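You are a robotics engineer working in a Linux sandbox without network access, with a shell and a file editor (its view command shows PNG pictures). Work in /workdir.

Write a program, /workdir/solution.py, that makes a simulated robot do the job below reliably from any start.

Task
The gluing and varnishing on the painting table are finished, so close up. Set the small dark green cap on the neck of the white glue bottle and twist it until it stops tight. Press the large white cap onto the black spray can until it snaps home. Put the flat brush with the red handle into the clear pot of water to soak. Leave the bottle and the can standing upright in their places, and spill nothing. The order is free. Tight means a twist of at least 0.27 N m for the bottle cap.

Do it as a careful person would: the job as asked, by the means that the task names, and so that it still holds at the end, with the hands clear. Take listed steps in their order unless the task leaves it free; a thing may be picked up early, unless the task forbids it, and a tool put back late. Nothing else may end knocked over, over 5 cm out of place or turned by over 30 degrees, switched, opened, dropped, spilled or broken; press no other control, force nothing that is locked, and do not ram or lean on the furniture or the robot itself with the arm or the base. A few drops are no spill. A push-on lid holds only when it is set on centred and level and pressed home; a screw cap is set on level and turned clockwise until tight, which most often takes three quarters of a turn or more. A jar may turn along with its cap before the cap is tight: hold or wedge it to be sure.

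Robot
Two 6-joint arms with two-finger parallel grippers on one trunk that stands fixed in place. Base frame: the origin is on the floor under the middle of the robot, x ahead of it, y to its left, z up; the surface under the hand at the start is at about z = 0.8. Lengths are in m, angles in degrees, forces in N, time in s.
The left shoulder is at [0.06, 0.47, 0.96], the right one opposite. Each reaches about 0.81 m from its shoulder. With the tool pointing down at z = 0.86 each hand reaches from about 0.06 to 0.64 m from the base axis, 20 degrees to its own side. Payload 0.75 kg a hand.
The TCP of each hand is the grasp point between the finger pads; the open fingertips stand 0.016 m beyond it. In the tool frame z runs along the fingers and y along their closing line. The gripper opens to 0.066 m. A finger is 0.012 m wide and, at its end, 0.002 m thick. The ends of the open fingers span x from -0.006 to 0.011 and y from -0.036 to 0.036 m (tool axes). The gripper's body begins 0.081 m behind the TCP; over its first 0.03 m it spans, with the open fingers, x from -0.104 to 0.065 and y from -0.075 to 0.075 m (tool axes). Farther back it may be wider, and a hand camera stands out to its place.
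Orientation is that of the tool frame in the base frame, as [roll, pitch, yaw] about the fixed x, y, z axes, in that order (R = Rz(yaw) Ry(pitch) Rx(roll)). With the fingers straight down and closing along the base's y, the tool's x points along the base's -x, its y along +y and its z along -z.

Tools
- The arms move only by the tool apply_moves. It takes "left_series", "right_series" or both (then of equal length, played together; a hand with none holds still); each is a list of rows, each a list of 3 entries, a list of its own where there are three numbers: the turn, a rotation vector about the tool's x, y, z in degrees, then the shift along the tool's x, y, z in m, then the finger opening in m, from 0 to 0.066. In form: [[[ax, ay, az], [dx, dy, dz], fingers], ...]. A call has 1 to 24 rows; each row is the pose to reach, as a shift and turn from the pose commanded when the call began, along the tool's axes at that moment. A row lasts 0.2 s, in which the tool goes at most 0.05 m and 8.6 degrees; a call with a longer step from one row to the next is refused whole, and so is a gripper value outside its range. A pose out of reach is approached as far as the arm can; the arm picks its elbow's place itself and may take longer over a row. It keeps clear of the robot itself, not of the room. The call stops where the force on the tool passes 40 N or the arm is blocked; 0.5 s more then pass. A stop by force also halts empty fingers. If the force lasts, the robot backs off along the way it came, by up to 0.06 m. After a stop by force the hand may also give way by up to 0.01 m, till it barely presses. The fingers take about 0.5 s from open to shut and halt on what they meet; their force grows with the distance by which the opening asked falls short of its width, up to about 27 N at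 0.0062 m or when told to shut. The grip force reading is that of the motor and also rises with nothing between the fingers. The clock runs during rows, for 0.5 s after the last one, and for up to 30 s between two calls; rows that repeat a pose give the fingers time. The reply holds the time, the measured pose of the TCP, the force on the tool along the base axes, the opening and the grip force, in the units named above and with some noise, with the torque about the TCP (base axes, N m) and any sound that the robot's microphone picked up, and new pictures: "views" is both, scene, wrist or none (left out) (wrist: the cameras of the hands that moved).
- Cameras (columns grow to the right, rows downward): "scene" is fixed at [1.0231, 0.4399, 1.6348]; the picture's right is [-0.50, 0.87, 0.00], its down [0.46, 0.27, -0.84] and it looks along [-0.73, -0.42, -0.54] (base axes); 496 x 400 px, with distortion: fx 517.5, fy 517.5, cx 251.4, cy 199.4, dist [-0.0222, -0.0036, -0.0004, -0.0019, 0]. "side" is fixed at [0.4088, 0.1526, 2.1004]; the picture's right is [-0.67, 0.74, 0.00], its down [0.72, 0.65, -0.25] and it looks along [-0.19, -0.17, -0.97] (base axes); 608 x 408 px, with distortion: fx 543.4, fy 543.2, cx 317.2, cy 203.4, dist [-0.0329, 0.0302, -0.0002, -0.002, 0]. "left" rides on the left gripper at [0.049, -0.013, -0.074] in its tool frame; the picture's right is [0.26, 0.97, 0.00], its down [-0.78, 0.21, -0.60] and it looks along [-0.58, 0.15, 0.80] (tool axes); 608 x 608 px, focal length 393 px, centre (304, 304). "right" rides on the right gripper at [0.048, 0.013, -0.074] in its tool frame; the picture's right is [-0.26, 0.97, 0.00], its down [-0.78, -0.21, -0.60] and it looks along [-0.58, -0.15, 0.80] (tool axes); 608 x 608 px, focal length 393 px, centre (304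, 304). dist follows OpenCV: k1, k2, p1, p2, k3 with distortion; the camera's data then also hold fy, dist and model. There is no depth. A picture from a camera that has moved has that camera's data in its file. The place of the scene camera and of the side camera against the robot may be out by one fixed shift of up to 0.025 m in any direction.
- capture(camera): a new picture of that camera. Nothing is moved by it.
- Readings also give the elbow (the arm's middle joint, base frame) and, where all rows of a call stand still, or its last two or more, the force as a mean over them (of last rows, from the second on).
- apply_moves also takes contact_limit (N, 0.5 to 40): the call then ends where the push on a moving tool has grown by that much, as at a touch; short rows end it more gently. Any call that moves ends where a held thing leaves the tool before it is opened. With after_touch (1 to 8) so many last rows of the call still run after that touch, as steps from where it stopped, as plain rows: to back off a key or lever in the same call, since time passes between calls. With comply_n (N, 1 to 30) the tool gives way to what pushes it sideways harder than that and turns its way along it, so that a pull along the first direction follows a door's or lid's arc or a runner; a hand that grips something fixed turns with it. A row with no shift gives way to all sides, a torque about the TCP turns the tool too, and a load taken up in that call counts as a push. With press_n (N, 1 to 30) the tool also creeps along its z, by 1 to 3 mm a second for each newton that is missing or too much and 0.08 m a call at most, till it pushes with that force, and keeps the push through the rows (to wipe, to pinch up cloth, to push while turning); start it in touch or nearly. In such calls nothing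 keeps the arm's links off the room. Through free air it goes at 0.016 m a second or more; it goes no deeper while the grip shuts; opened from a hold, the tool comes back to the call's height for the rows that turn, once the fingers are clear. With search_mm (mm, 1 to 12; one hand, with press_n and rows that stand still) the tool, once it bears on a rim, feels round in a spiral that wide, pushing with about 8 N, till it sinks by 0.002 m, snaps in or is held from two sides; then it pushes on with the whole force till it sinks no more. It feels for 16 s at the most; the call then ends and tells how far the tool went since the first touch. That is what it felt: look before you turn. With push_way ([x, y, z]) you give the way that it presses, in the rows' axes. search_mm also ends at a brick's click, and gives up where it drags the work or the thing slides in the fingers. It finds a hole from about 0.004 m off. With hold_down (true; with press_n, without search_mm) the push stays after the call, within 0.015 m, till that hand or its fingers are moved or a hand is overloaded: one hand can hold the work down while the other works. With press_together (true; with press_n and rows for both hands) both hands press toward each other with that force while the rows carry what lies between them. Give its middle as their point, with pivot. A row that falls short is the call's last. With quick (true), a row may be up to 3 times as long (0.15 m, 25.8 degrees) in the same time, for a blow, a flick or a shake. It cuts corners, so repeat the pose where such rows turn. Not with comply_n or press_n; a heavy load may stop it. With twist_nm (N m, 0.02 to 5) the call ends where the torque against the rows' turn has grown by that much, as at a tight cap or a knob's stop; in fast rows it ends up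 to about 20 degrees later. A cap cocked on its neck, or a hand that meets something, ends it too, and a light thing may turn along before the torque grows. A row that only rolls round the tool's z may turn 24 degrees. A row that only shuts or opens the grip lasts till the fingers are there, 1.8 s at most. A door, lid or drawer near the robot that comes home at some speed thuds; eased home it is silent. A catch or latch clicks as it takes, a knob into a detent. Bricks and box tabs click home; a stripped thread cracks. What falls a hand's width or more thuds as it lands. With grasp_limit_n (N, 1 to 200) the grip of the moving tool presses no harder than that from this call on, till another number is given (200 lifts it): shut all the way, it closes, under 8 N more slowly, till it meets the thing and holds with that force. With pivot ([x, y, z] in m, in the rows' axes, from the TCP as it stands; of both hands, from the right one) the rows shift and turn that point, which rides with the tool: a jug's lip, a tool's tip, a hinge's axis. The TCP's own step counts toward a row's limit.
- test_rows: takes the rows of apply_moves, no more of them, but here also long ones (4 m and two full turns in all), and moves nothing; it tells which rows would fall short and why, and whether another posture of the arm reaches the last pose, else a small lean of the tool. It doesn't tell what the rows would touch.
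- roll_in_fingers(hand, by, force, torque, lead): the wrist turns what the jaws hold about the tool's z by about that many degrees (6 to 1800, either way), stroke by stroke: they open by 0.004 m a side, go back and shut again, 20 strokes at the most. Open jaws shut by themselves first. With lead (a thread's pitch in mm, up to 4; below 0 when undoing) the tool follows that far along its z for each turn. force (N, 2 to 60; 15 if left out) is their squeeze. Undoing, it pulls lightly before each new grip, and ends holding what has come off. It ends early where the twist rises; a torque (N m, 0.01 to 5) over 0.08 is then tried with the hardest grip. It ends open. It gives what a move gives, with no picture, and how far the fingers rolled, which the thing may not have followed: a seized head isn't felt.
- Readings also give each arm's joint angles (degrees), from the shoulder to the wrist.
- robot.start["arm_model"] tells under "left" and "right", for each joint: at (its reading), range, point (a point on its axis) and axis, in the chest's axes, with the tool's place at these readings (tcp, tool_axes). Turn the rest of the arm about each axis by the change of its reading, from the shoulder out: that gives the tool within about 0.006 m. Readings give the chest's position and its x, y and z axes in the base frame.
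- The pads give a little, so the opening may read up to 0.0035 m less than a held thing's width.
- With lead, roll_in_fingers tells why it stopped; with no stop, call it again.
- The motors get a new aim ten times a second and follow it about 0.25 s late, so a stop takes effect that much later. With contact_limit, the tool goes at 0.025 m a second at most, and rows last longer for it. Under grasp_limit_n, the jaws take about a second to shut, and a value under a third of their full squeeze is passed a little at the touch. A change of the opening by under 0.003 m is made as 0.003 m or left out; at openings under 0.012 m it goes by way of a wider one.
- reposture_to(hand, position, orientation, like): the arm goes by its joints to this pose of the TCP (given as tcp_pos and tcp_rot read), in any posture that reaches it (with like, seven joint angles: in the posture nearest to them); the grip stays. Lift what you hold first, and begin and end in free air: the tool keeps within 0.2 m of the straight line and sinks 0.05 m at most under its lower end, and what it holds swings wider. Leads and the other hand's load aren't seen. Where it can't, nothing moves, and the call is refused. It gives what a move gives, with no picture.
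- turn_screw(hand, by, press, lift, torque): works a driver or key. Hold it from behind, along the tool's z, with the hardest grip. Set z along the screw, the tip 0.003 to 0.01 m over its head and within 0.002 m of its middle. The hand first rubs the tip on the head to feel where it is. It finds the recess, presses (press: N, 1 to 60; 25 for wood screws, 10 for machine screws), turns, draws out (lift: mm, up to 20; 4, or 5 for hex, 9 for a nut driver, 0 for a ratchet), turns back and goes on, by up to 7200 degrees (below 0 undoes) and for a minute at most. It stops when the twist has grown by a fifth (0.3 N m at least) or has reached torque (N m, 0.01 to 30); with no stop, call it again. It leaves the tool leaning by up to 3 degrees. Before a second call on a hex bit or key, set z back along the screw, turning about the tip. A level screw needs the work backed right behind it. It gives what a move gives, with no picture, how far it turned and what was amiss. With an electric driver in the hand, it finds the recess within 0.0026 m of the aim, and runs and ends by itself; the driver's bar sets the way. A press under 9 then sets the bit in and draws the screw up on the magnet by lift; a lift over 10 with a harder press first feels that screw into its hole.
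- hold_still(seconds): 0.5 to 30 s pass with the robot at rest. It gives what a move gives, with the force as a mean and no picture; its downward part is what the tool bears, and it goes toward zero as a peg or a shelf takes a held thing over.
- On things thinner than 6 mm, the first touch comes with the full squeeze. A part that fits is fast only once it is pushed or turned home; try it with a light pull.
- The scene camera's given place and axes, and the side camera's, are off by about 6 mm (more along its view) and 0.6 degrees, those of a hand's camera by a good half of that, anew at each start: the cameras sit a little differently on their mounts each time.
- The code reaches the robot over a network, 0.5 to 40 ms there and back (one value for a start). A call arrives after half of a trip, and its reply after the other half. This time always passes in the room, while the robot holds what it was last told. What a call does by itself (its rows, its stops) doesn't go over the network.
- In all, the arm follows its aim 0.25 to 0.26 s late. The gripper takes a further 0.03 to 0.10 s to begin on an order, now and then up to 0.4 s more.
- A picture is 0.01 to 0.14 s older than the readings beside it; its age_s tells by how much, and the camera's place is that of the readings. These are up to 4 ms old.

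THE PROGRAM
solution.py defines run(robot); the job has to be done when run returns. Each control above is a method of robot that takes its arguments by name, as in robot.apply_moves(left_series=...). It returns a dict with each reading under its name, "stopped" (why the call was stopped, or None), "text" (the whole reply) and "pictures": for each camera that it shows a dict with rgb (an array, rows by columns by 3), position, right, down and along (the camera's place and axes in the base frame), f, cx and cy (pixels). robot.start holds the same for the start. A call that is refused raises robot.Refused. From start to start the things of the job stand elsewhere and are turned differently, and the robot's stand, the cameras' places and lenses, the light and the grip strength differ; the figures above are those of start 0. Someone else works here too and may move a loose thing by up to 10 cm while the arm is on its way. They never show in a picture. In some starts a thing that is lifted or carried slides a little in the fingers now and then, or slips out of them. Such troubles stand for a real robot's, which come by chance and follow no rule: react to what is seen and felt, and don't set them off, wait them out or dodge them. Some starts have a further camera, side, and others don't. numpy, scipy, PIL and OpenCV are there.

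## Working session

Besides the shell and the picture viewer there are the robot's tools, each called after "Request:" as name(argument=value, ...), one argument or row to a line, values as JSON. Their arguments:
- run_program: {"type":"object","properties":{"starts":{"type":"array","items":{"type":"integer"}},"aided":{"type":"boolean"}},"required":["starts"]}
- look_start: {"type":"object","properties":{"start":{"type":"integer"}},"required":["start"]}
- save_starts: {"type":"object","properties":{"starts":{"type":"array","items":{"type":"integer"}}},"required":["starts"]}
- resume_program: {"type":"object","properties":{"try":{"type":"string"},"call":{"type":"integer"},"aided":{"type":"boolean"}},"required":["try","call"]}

Start 0 reads:
time_s: 0.0
left_tcp_pos: [0.2814, 0.0718, 1.1159]
left_tcp_rot: [179.4, -0.3, 179.9]
left_wrist_force: [-0.2, 0.6, 0.6]
left_moment: [0.0, 0.03, 0.04]
left_gripper_width: 0.066
left_grasp_force: 0.0
left_joint angles: [60.9, 24.3, 0.0, 44.9, 0.0, 111.5, 60.8]
left_elbow: [0.1459, 0.3149, 1.209]
right_tcp_pos: [0.2891, -0.2057, 1.1477]
right_tcp_rot: [-179.7, -0.3, -179.9]
right_wrist_force: [0.3, 0.0, 0.2]
right_moment: [-0.01, 0.02, -0.02]
right_gripper_width: 0.066
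right_grasp_force: 0.0
right_joint angles: [49.0, 0.9, 0.0, 72.0, 0.1, 107.6, 48.9]
right_elbow: [0.102, -0.4211, 1.2587]
chest position: [0.0001, 0.0001, 0.9599]
chest axes: [[1.0, 0.0, 0.0], [0.0, 1.0, 0.0], [0.0, 0.0, 1.0]]
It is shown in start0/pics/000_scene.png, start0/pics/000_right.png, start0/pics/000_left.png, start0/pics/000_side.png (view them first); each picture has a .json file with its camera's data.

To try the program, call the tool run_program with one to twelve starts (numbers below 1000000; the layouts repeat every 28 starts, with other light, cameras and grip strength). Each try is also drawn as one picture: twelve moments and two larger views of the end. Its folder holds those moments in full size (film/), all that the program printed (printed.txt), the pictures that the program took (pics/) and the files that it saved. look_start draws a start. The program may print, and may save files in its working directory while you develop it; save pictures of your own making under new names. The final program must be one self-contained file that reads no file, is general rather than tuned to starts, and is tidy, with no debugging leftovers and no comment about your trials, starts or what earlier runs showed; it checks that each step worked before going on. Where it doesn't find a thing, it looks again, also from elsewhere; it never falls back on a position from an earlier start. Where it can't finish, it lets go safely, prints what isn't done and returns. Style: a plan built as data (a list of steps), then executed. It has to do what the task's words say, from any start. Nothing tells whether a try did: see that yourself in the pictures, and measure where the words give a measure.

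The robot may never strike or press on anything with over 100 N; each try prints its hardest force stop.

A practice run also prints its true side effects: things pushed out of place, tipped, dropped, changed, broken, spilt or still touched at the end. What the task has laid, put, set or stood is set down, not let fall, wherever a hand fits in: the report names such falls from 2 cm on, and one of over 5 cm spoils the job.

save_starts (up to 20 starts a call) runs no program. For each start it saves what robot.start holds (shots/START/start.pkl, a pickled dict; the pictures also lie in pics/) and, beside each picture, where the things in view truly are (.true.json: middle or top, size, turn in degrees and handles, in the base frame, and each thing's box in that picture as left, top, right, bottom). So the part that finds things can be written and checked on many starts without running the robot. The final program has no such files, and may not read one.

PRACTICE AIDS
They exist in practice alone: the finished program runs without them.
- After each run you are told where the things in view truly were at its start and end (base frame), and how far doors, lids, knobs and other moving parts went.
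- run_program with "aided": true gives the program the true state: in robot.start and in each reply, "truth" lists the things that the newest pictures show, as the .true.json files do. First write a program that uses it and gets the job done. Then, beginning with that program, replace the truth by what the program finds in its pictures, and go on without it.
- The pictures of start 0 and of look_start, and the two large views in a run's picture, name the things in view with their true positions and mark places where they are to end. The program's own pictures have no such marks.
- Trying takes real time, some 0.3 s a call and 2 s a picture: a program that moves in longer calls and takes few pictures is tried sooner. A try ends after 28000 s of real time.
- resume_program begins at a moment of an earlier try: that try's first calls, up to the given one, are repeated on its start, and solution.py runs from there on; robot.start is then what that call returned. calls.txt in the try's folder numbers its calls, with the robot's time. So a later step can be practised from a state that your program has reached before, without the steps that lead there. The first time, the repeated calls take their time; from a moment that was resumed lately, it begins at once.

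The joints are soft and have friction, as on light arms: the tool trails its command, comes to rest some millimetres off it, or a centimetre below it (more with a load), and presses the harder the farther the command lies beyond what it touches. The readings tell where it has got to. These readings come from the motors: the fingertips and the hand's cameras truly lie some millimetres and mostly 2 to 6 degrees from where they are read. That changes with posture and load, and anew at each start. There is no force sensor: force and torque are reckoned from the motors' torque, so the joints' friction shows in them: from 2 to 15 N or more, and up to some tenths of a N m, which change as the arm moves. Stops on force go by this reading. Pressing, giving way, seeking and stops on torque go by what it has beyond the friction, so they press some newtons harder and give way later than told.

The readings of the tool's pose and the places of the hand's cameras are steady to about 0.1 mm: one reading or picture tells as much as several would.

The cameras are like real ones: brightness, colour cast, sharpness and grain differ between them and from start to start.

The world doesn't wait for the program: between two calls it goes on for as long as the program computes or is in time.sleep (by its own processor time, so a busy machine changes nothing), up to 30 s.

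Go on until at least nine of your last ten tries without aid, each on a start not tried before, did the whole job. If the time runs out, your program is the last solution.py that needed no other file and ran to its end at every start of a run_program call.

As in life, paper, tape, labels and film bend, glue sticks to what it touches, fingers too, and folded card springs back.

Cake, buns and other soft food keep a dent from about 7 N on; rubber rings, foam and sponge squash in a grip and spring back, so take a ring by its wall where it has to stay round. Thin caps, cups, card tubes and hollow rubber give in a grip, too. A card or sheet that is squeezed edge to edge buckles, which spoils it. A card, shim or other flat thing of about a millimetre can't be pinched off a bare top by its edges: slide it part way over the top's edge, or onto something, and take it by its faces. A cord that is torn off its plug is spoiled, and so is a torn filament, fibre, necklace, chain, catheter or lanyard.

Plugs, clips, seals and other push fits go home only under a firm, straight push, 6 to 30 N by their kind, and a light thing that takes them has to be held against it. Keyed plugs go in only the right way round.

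```bash
cd /workdir; ls -laR . | head -50; nproc; free -g; python3 -c "import numpy, scipy, cv2, PIL; print(numpy.__version__, scipy.__version__, cv2.__version__, PIL.__version__)"; python3 --version; for f in start0/pics/*.json; do echo $f; cat $f; echo; done
```

```text
.:
total 16
drwxr-xr-x  4 agent agent 4096 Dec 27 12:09 .
drwxr-xr-x 22 root  root  4096 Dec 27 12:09 ..
drwxr-xr-x  2 agent agent 4096 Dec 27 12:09 pics
drwxr-xr-x  3 agent agent 4096 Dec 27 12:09 start0

./pics:
total 8
drwxr-xr-x 2 agent agent 4096 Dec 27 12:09 .
drwxr-xr-x 4 agent agent 4096 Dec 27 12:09 ..

./start0:
total 12
drwxr-xr-x 3 agent agent 4096 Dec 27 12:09 .
drwxr-xr-x 4 agent agent 4096 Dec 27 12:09 ..
drwxr-xr-x 2 agent agent 4096 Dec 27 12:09 pics

./start0/pics:
total 1868
drwxr-xr-x 2 agent agent   4096 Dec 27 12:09 .
drwxr-xr-x 3 agent agent   4096 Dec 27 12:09 ..
-rw-r--r-- 1 agent agent    197 Jan  1  1970 000_left.json
-rw-r--r-- 1 agent agent 569905 Jan  1  1970 000_left.png
-rw-r--r-- 1 agent agent    200 Jan  1  1970 000_right.json
-rw-r--r-- 1 agent agent 585263 Jan  1  1970 000_right.png
-rw-r--r-- 1 agent agent    278 Jan  1  1970 000_scene.json
-rw-r--r-- 1 agent agent 311933 Jan  1  1970 000_scene.png
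-rw-r--r-- 1 agent agent    277 Jan  1  1970 000_side.json
-rw-r--r-- 1 agent agent 411192 Jan  1  1970 000_side.png
2
               total        used        free      shared  buff/cache   available
Mem:               3           0           3           0           0           3
Swap:              0           0           0
2.3.5 1.16.1 4.12.0 12.3.0
Python 3.13.15
start0/pics/000_left.json
{"position": [0.2332, 0.0577, 1.1903], "right": [-0.2544, 0.967, 0.0104], "down": [0.7785, 0.1985, 0.5954], "along": [0.5737, 0.1595, -0.8033], "f": 392.6, "cx": 304.0, "cy": 304.0, "age_s": 0.087}
start0/pics/000_right.json
{"position": [0.241, -0.1933, 1.2225], "right": [0.2542, 0.9672, -0.0077], "down": [0.7795, -0.2002, 0.5936], "along": [0.5725, -0.1569, -0.8047], "f": 392.6, "cx": 304.0, "cy": 304.0, "age_s": 0.096}
start0/pics/000_scene.json
{"position": [1.0231, 0.4399, 1.6348], "right": [-0.498, 0.8672, 0.0], "down": [0.4641, 0.2665, -0.8448], "along": [-0.7326, -0.4207, -0.5352], "f": 517.5, "cx": 251.4, "cy": 199.4, "fy": 517.5, "dist": [-0.0222, -0.0036, -0.0004, -0.0019, 0], "model": "radial", "age_s": 0.094}
start0/pics/000_side.json
{"position": [0.4088, 0.1526, 2.1004], "right": [-0.6678, 0.7444, 0.0], "down": [0.7199, 0.6458, -0.2541], "along": [-0.1892, -0.1697, -0.9672], "f": 543.4, "cx": 317.2, "cy": 203.4, "fy": 543.2, "dist": [-0.0329, 0.0302, -0.0002, -0.002, 0], "model": "radial", "age_s": 0.071}
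```

View /workdir/start0/pics/000_scene.png

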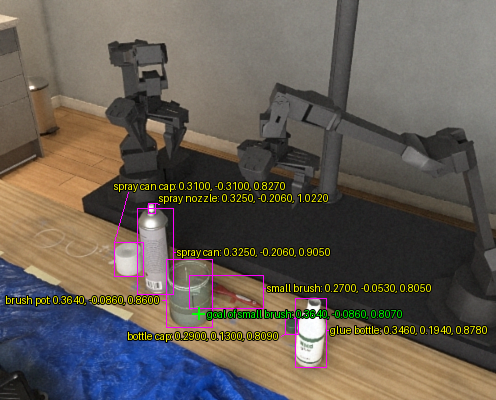

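View /workdir/start0/pics/000_side.png

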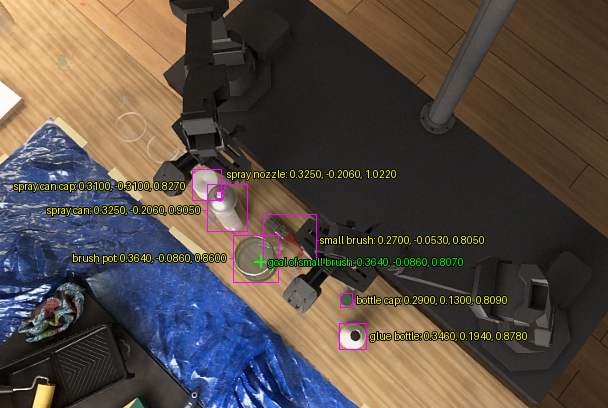

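View /workdir/start0/pics/000_left.png

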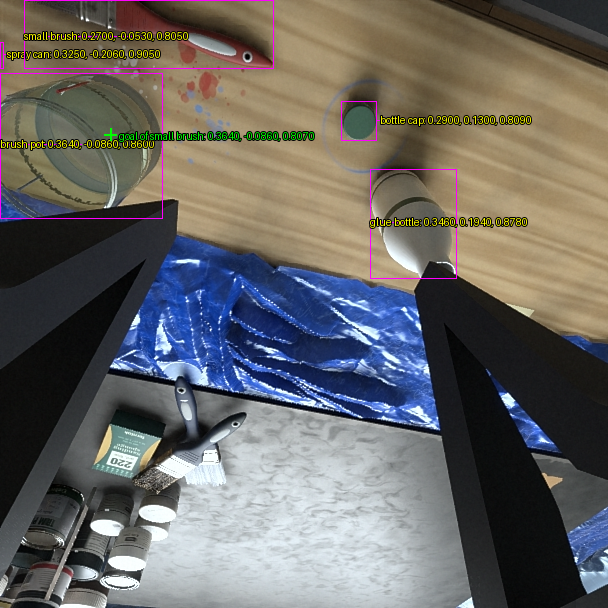

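View /workdir/start0/pics/000_right.png

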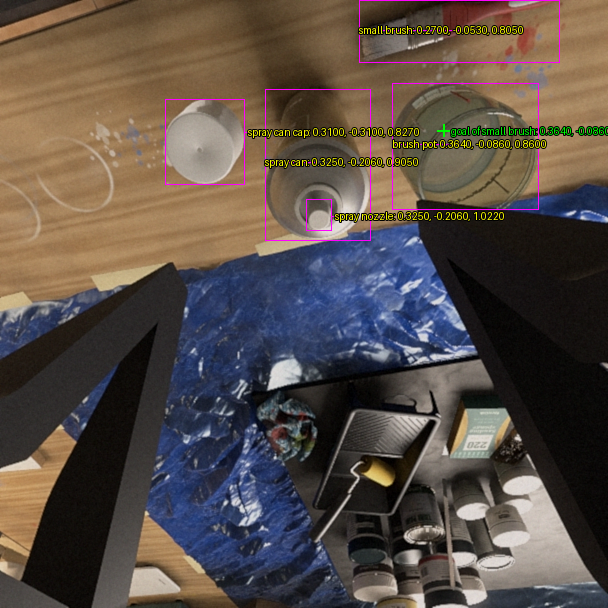

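Request:
save_starts(
  starts=[0,1,2,3,4,5,6,7,8,9,10,11,12,13,14,15,16,17,18,19],
)

```text
shots/0: start.pkl, pics/000_scene.true.json, pics/000_right.true.json, pics/000_left.true.json, pics/000_side.true.json
shots/1: start.pkl, pics/000_scene.true.json, pics/000_right.true.json, pics/000_left.true.json, pics/000_side.true.json
shots/2: start.pkl, pics/000_scene.true.json, pics/000_right.true.json, pics/000_left.true.json, pics/000_side.true.json
shots/3: start.pkl, pics/000_scene.true.json, pics/000_right.true.json, pics/000_left.true.json, pics/000_side.true.json
shots/4: start.pkl, pics/000_scene.true.json, pics/000_right.true.json, pics/000_left.true.json, pics/000_side.true.json
shots/5: start.pkl, pics/000_scene.true.json, pics/000_right.true.json, pics/000_left.true.json, pics/000_side.true.json
shots/6: start.pkl, pics/000_scene.true.json, pics/000_right.true.json, pics/000_left.true.json, pics/000_side.true.json
shots/7: start.pkl, pics/000_scene.true.json, pics/000_right.true.json, pics/000_left.true.json, pics/000_side.true.json
shots/8: start.pkl, pics/000_scene.true.json, pics/000_right.true.json, pics/000_left.true.json, pics/000_side.true.json
shots/9: start.pkl, pics/000_scene.true.json, pics/000_right.true.json, pics/000_left.true.json, pics/000_side.true.json
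shots/10: start.pkl, pics/000_scene.true.json, pics/000_right.true.json, pics/000_left.true.json, pics/000_side.true.json
shots/11: start.pkl, pics/000_scene.true.json, pics/000_right.true.json, pics/000_left.true.json, pics/000_side.true.json
shots/12: start.pkl, pics/000_scene.true.json, pics/000_right.true.json, pics/000_left.true.json, pics/000_side.true.json
shots/13: start.pkl, pics/000_scene.true.json, pics/000_right.true.json, pics/000_left.true.json, pics/000_side.true.json
shots/14: start.pkl, pics/000_scene.true.json, pics/000_right.true.json, pics/000_left.true.json, pics/000_side.true.json
shots/15: start.pkl, pics/000_scene.true.json, pics/000_right.true.json, pics/000_left.true.json, pics/000_side.true.json
shots/16: start.pkl, pics/000_scene.true.json, pics/000_right.true.json, pics/000_left.true.json, pics/000_side.true.json
shots/17: start.pkl, pics/000_scene.true.json, pics/000_right.true.json, pics/000_left.true.json, pics/000_side.true.json
shots/18: start.pkl, pics/000_scene.true.json, pics/000_right.true.json, pics/000_left.true.json, pics/000_side.true.json
shots/19: start.pkl, pics/000_scene.true.json, pics/000_right.true.json, pics/000_left.true.json, pics/000_side.true.json
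```

Request:
save_starts(
  starts=[20,21,22,23,24,25,26,27,28,29,30,31,32,33,34,35,36,37,38,39],
)

```text
shots/20: start.pkl, pics/000_scene.true.json, pics/000_right.true.json, pics/000_left.true.json, pics/000_side.true.json
shots/21: start.pkl, pics/000_scene.true.json, pics/000_right.true.json, pics/000_left.true.json, pics/000_side.true.json
shots/22: start.pkl, pics/000_scene.true.json, pics/000_right.true.json, pics/000_left.true.json, pics/000_side.true.json
shots/23: start.pkl, pics/000_scene.true.json, pics/000_right.true.json, pics/000_left.true.json, pics/000_side.true.json
shots/24: start.pkl, pics/000_scene.true.json, pics/000_right.true.json, pics/000_left.true.json, pics/000_side.true.json
shots/25: start.pkl, pics/000_scene.true.json, pics/000_right.true.json, pics/000_left.true.json, pics/000_side.true.json
shots/26: start.pkl, pics/000_scene.true.json, pics/000_right.true.json, pics/000_left.true.json, pics/000_side.true.json
shots/27: start.pkl, pics/000_scene.true.json, pics/000_right.true.json, pics/000_left.true.json, pics/000_side.true.json
shots/28: start.pkl, pics/000_scene.true.json, pics/000_right.true.json, pics/000_left.true.json, pics/000_side.true.json
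shots/29: start.pkl, pics/000_scene.true.json, pics/000_right.true.json, pics/000_left.true.json, pics/000_side.true.json
shots/30: start.pkl, pics/000_scene.true.json, pics/000_right.true.json, pics/000_left.true.json, pics/000_side.true.json
shots/31: start.pkl, pics/000_scene.true.json, pics/000_right.true.json, pics/000_left.true.json, pics/000_side.true.json
shots/32: start.pkl, pics/000_scene.true.json, pics/000_right.true.json, pics/000_left.true.json, pics/000_side.true.json
shots/33: start.pkl, pics/000_scene.true.json, pics/000_right.true.json, pics/000_left.true.json, pics/000_side.true.json
shots/34: start.pkl, pics/000_scene.true.json, pics/000_right.true.json, pics/000_left.true.json, pics/000_side.true.json
shots/35: start.pkl, pics/000_scene.true.json, pics/000_right.true.json, pics/000_left.true.json, pics/000_side.true.json
shots/36: start.pkl, pics/000_scene.true.json, pics/000_right.true.json, pics/000_left.true.json, pics/000_side.true.json
shots/37: start.pkl, pics/000_scene.true.json, pics/000_right.true.json, pics/000_left.true.json, pics/000_side.true.json
shots/38: start.pkl, pics/000_scene.true.json, pics/000_right.true.json, pics/000_left.true.json, pics/000_side.true.json
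shots/39: start.pkl, pics/000_scene.true.json, pics/000_right.true.json, pics/000_left.true.json, pics/000_side.true.json
```

```bash
cd /workdir; ls -R shots/0 shots/1; for f in shots/0/pics/*.true.json; do echo $f; cat $f; echo; done; python3 - <<'E'
import pickle, numpy as np
d=pickle.load(open('shots/0/start.pkl','rb'))
def show(k,v,ind=0):
    if isinstance(v,dict):
        print(' '*ind+str(k)+':')
        for a,b in v.items(): show(a,b,ind+2)
    elif isinstance(v,np.ndarray): print(' '*ind+str(k),v.shape,v.dtype)
    else: print(' '*ind+str(k),repr(v))
show('start',d)
E
```

```text
shots/0:
pics
start.pkl

shots/0/pics:
000_left.json
000_left.png
000_left.true.json
000_right.json
000_right.png
000_right.true.json
000_scene.json
000_scene.png
000_scene.true.json
000_side.json
000_side.png
000_side.true.json

shots/1:
pics
start.pkl

shots/1/pics:
000_left.json
000_left.png
000_left.true.json
000_right.json
000_right.png
000_right.true.json
000_scene.json
000_scene.png
000_scene.true.json
000_side.json
000_side.png
000_side.true.json
shots/0/pics/000_left.true.json
{"time_s": 0.0, "things": [{"name": "glue bottle", "centre": [0.346, 0.194, 0.878], "size": [0.054, 0.054, 0.157], "yaw": 95.0, "tilt": 0, "foot_top_z": [0.8, 0.957], "box": [370, 169, 456, 278]}, {"name": "spray can", "centre": [0.325, -0.206, 0.905], "size": [0.064, 0.064, 0.21], "yaw": 14.0, "tilt": 0, "foot_top_z": [0.8, 1.01], "box": [0, 42, 3, 68]}, {"name": "small brush", "centre": [0.27, -0.053, 0.805], "size": [0.192, 0.025, 0.01], "yaw": -90.0, "tilt": 0, "foot_top_z": [0.8, 0.81], "box": [24, 0, 273, 68]}, {"name": "brush pot", "centre": [0.364, -0.086, 0.86], "size": [0.094, 0.092, 0.12], "yaw": -105.0, "tilt": 0, "foot_top_z": [0.8, 0.92], "box": [0, 73, 162, 218]}, {"name": "spray nozzle",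 "centre": [0.325, -0.206, 1.022], "moves": "slides", "axis": [0.0, 0.0, -1.0], "now": -0.0, "shut_open": [0.0, 0.003]}, {"name": "bottle cap", "centre": [0.29, 0.13, 0.809], "size": [0.03, 0.03, 0.018], "yaw": -90.0, "tilt": 0, "foot_top_z": [0.8, 0.818], "box": [341, 101, 376, 140]}, {"name": "spray can cap", "centre": [0.31, -0.31, 0.827], "size": [0.067, 0.066, 0.054], "yaw": -90.0, "tilt": 0, "foot_top_z": [0.8, 0.854]}]}
shots/0/pics/000_right.true.json
{"time_s": 0.0, "things": [{"name": "glue bottle", "centre": [0.346, 0.194, 0.878], "size": [0.054, 0.054, 0.157], "yaw": 95.0, "tilt": 0, "foot_top_z": [0.8, 0.957]}, {"name": "spray can", "centre": [0.325, -0.206, 0.905], "size": [0.064, 0.064, 0.21], "yaw": 14.0, "tilt": 0, "foot_top_z": [0.8, 1.01], "box": [265, 89, 370, 240]}, {"name": "small brush", "centre": [0.27, -0.053, 0.805], "size": [0.192, 0.025, 0.01], "yaw": -90.0, "tilt": 0, "foot_top_z": [0.8, 0.81], "box": [359, 0, 559, 62]}, {"name": "brush pot", "centre": [0.364, -0.086, 0.86], "size": [0.094, 0.092, 0.12], "yaw": -105.0, "tilt": 0, "foot_top_z": [0.8, 0.92], "box": [392, 83, 538, 209]}, {"name": "spray nozzle", "centre": [0.325, -0.206, 1.022], "moves": "slides", "axis": [0.0, 0.0, -1.0], "now": -0.0, "shut_open": [0.0, 0.003], "box": [306, 199, 331, 230]}, {"name": "bottle cap", "centre": [0.29, 0.13, 0.809], "size": [0.03, 0.03, 0.018], "yaw": -90.0, "tilt": 0, "foot_top_z": [0.8, 0.818]}, {"name": "spray can cap", "centre": [0.31, -0.31, 0.827], "size": [0.067, 0.066, 0.054], "yaw": -90.0, "tilt": 0, "foot_top_z": [0.8, 0.854], "box": [165, 99, 244, 184]}]}
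shots/0/pics/000_scene.true.json
{"time_s": 0.0, "things": [{"name": "glue bottle", "centre": [0.346, 0.194, 0.878], "size": [0.054, 0.054, 0.157], "yaw": 95.0, "tilt": 0, "foot_top_z": [0.8, 0.957], "box": [295, 298, 326, 367]}, {"name": "spray can", "centre": [0.325, -0.206, 0.905], "size": [0.064, 0.064, 0.21], "yaw": 14.0, "tilt": 0, "foot_top_z": [0.8, 1.01], "box": [137, 208, 173, 294]}, {"name": "small brush", "centre": [0.27, -0.053, 0.805], "size": [0.192, 0.025, 0.01], "yaw": -90.0, "tilt": 0, "foot_top_z": [0.8, 0.81], "box": [189, 275, 263, 308]}, {"name": "brush pot", "centre": [0.364, -0.086, 0.86], "size": [0.094, 0.092, 0.12], "yaw": -105.0, "tilt": 0, "foot_top_z": [0.8, 0.92], "box": [166, 259, 212, 327]}, {"name": "spray nozzle", "centre": [0.325, -0.206, 1.022], "moves": "slides", "axis": [0.0, 0.0, -1.0], "now": -0.0, "shut_open": [0.0, 0.003], "box": [148, 203, 155, 213]}, {"name": "bottle cap", "centre": [0.29, 0.13, 0.809], "size": [0.03, 0.03, 0.018], "yaw": -90.0, "tilt": 0, "foot_top_z": [0.8, 0.818], "box": [285, 318, 298, 334]}, {"name": "spray can cap", "centre": [0.31, -0.31, 0.827], "size": [0.067, 0.066, 0.054], "yaw": -90.0, "tilt": 0, "foot_top_z": [0.8, 0.854], "box": [114, 242, 143, 276]}]}
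shots/0/pics/000_side.true.json
{"time_s": 0.0, "things": [{"name": "glue bottle", "centre": [0.346, 0.194, 0.878], "size": [0.054, 0.054, 0.157], "yaw": 95.0, "tilt": 0, "foot_top_z": [0.8, 0.957], "box": [339, 323, 366, 349]}, {"name": "spray can", "centre": [0.325, -0.206, 0.905], "size": [0.064, 0.064, 0.21], "yaw": 14.0, "tilt": 0, "foot_top_z": [0.8, 1.01], "box": [207, 184, 247, 231]}, {"name": "small brush", "centre": [0.27, -0.053, 0.805], "size": [0.192, 0.025, 0.01], "yaw": -90.0, "tilt": 0, "foot_top_z": [0.8, 0.81], "box": [263, 214, 316, 265]}, {"name": "brush pot", "centre": [0.364, -0.086, 0.86], "size": [0.094, 0.092, 0.12], "yaw": -105.0, "tilt": 0, "foot_top_z": [0.8, 0.92], "box": [233, 235, 278, 282]}, {"name": "spray nozzle", "centre": [0.325, -0.206, 1.022], "moves": "slides", "axis": [0.0, 0.0, -1.0], "now": -0.0, "shut_open": [0.0, 0.003], "box": [216, 191, 223, 198]}, {"name": "bottle cap", "centre": [0.29, 0.13, 0.809], "size": [0.03, 0.03, 0.018], "yaw": -90.0, "tilt": 0, "foot_top_z": [0.8, 0.818], "box": [340, 293, 352, 307]}, {"name": "spray can cap", "centre": [0.31, -0.31, 0.827], "size": [0.067, 0.066, 0.054], "yaw": -90.0, "tilt": 0, "foot_top_z": [0.8, 0.854], "box": [192, 169, 221, 200]}]}
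start:
  stopped None
  text 'time_s: 0.0\nleft_tcp_pos: [0.2814, 0.0718, 1.1159]\nleft_tcp_rot: [179.4, -0.3, 179.9]\nleft_wrist_force: [-0.2, 0.6, 0.6]\nleft_moment: [0.0, 0.03, 0.04]\nleft_gripper_width: 0.066\nleft_grasp_force: 0.0\nleft_joint angles: [60.9, 24.3, 0.0, 44.9, 0.0, 111.5, 60.8]\nleft_elbow: [0.1459, 0.3149, 1.209]\nright_tcp_pos: [0.2891, -0.2057, 1.1477]\nright_tcp_rot: [-179.7, -0.3, -179.9]\nright_wrist_force: [0.3, 0.0, 0.2]\nright_moment: [-0.01, 0.02, -0.02]\nright_gripper_width: 0.066\nright_grasp_force: 0.0\nright_joint angles: [49.0, 0.9, 0.0, 72.0, 0.1, 107.6, 48.9]\nright_elbow: [0.102, -0.4211, 1.2587]\nchest position: [0.0001, 0.0001, 0.9599]\nchest axes: [[1.0, 0.0, 0.0], [0.0, 1.0, 0.0], [0.0, 0.0, 1.0]]'
  time_s 0.0
  left_tcp_pos [0.2814, 0.0718, 1.1159]
  left_tcp_rot [179.4, -0.3, 179.9]
  left_wrist_force [-0.2, 0.6, 0.6]
  left_moment [0.0, 0.03, 0.04]
  left_gripper_width 0.066
  left_grasp_force 0.0
  left_joint angles [60.9, 24.3, 0.0, 44.9, 0.0, 111.5, 60.8]
  left_elbow [0.1459, 0.3149, 1.209]
  right_tcp_pos [0.2891, -0.2057, 1.1477]
  right_tcp_rot [-179.7, -0.3, -179.9]
  right_wrist_force [0.3, 0.0, 0.2]
  right_moment [-0.01, 0.02, -0.02]
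  right_gripper_width 0.066
  right_grasp_force 0.0
  right_joint angles [49.0, 0.9, 0.0, 72.0, 0.1, 107.6, 48.9]
  right_elbow [0.102, -0.4211, 1.2587]
  chest position [0.0001, 0.0001, 0.9599]
  chest axes [[1.0, 0.0, 0.0], [0.0, 1.0, 0.0], [0.0, 0.0, 1.0]]
  pictures:
    scene:
      position (3,) float64
      right (3,) float64
      down (3,) float64
      along (3,) float64
      f 517.5
      cx 251.4
      cy 199.4
      fy 517.5
      dist (5,) float64
      model 'radial'
      age_s 0.094
      rgb (400, 496, 3) uint8
    right:
      position (3,) float64
      right (3,) float64
      down (3,) float64
      along (3,) float64
      f 392.6
      cx 304.0
      cy 304.0
      age_s 0.096
      rgb (608, 608, 3) uint8
    left:
      position (3,) float64
      right (3,) float64
      down (3,) float64
      along (3,) float64
      f 392.6
      cx 304.0
      cy 304.0
      age_s 0.087
      rgb (608, 608, 3) uint8
    side:
      position (3,) float64
      right (3,) float64
      down (3,) float64
      along (3,) float64
      f 543.4
      cx 317.2
      cy 203.4
      fy 543.2
      dist (5,) float64
      model 'radial'
      age_s 0.071
      rgb (408, 608, 3) uint8
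  arm_model:
    left:
      at [60.92, 24.26, 0.0, 44.91, -0.03, 111.51, 60.78]
      range [[-175.0, 175.0], [-104.0, 70.0], [0.0, 0.0], [2.0, 178.0], [-175.0, 175.0], [-105.0, 126.0], [-175.0, 175.0]]
      point [[0.06, 0.47, -0.0481], [0.06, 0.47, 0.0], [0.06, 0.47, 0.0], [0.1463, 0.3148, 0.249], [0.2372, 0.1515, 0.3201], [0.2826, 0.0698, 0.3557], [0.282, 0.0709, 0.251]]
      axis [[0.0, 0.0, -1.0], [0.8739, 0.4861, 0.0], [0.0, 0.0, 0.0], [0.8739, 0.4861, 0.0], [-0.4543, 0.8168, -0.3556], [0.8738, 0.4862, 0.0004], [0.0054, -0.0105, 0.9999]]
      slides [False, False, False, False, False, False, False]
      tcp [0.2816, 0.0719, 0.156]
      tool_axes [[-1.0, 0.0015, 0.0046], [0.0015, 0.9999, 0.0105], [-0.0046, 0.0105, -0.9999]]
    right:
      at [49.04, 0.94, 0.0, 71.98, 0.08, 107.56, 48.92]
      range [[-175.0, 175.0], [-104.0, 70.0], [0.0, 0.0], [2.0, 178.0], [-175.0, 175.0], [-105.0, 126.0], [-175.0, 175.0]]
      point [[0.06, -0.47, -0.048], [0.06, -0.47, 0.0], [0.06, -0.47, 0.0], [0.1023, -0.4213, 0.299], [0.2276, -0.2769, 0.3577], [0.2903, -0.2048, 0.3871], [0.2896, -0.2053, 0.2823]]
      axis [[0.0, 0.0, 1.0], [-0.7551, 0.6556, 0.0], [0.0, 0.0, 0.0], [-0.7551, 0.6556, 0.0], [0.6267, 0.7218, 0.2937], [-0.7554, 0.6552, 0.0014], [-0.0065, -0.0054, -1.0]]
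      slides [False, False, False, False, False, False, False]
      tcp [0.289, -0.2058, 0.1874]
      tool_axes [[-1.0, -0.0016, 0.0058], [-0.0016, 1.0, -0.0054], [-0.0058, -0.0054, -1.0]]
```

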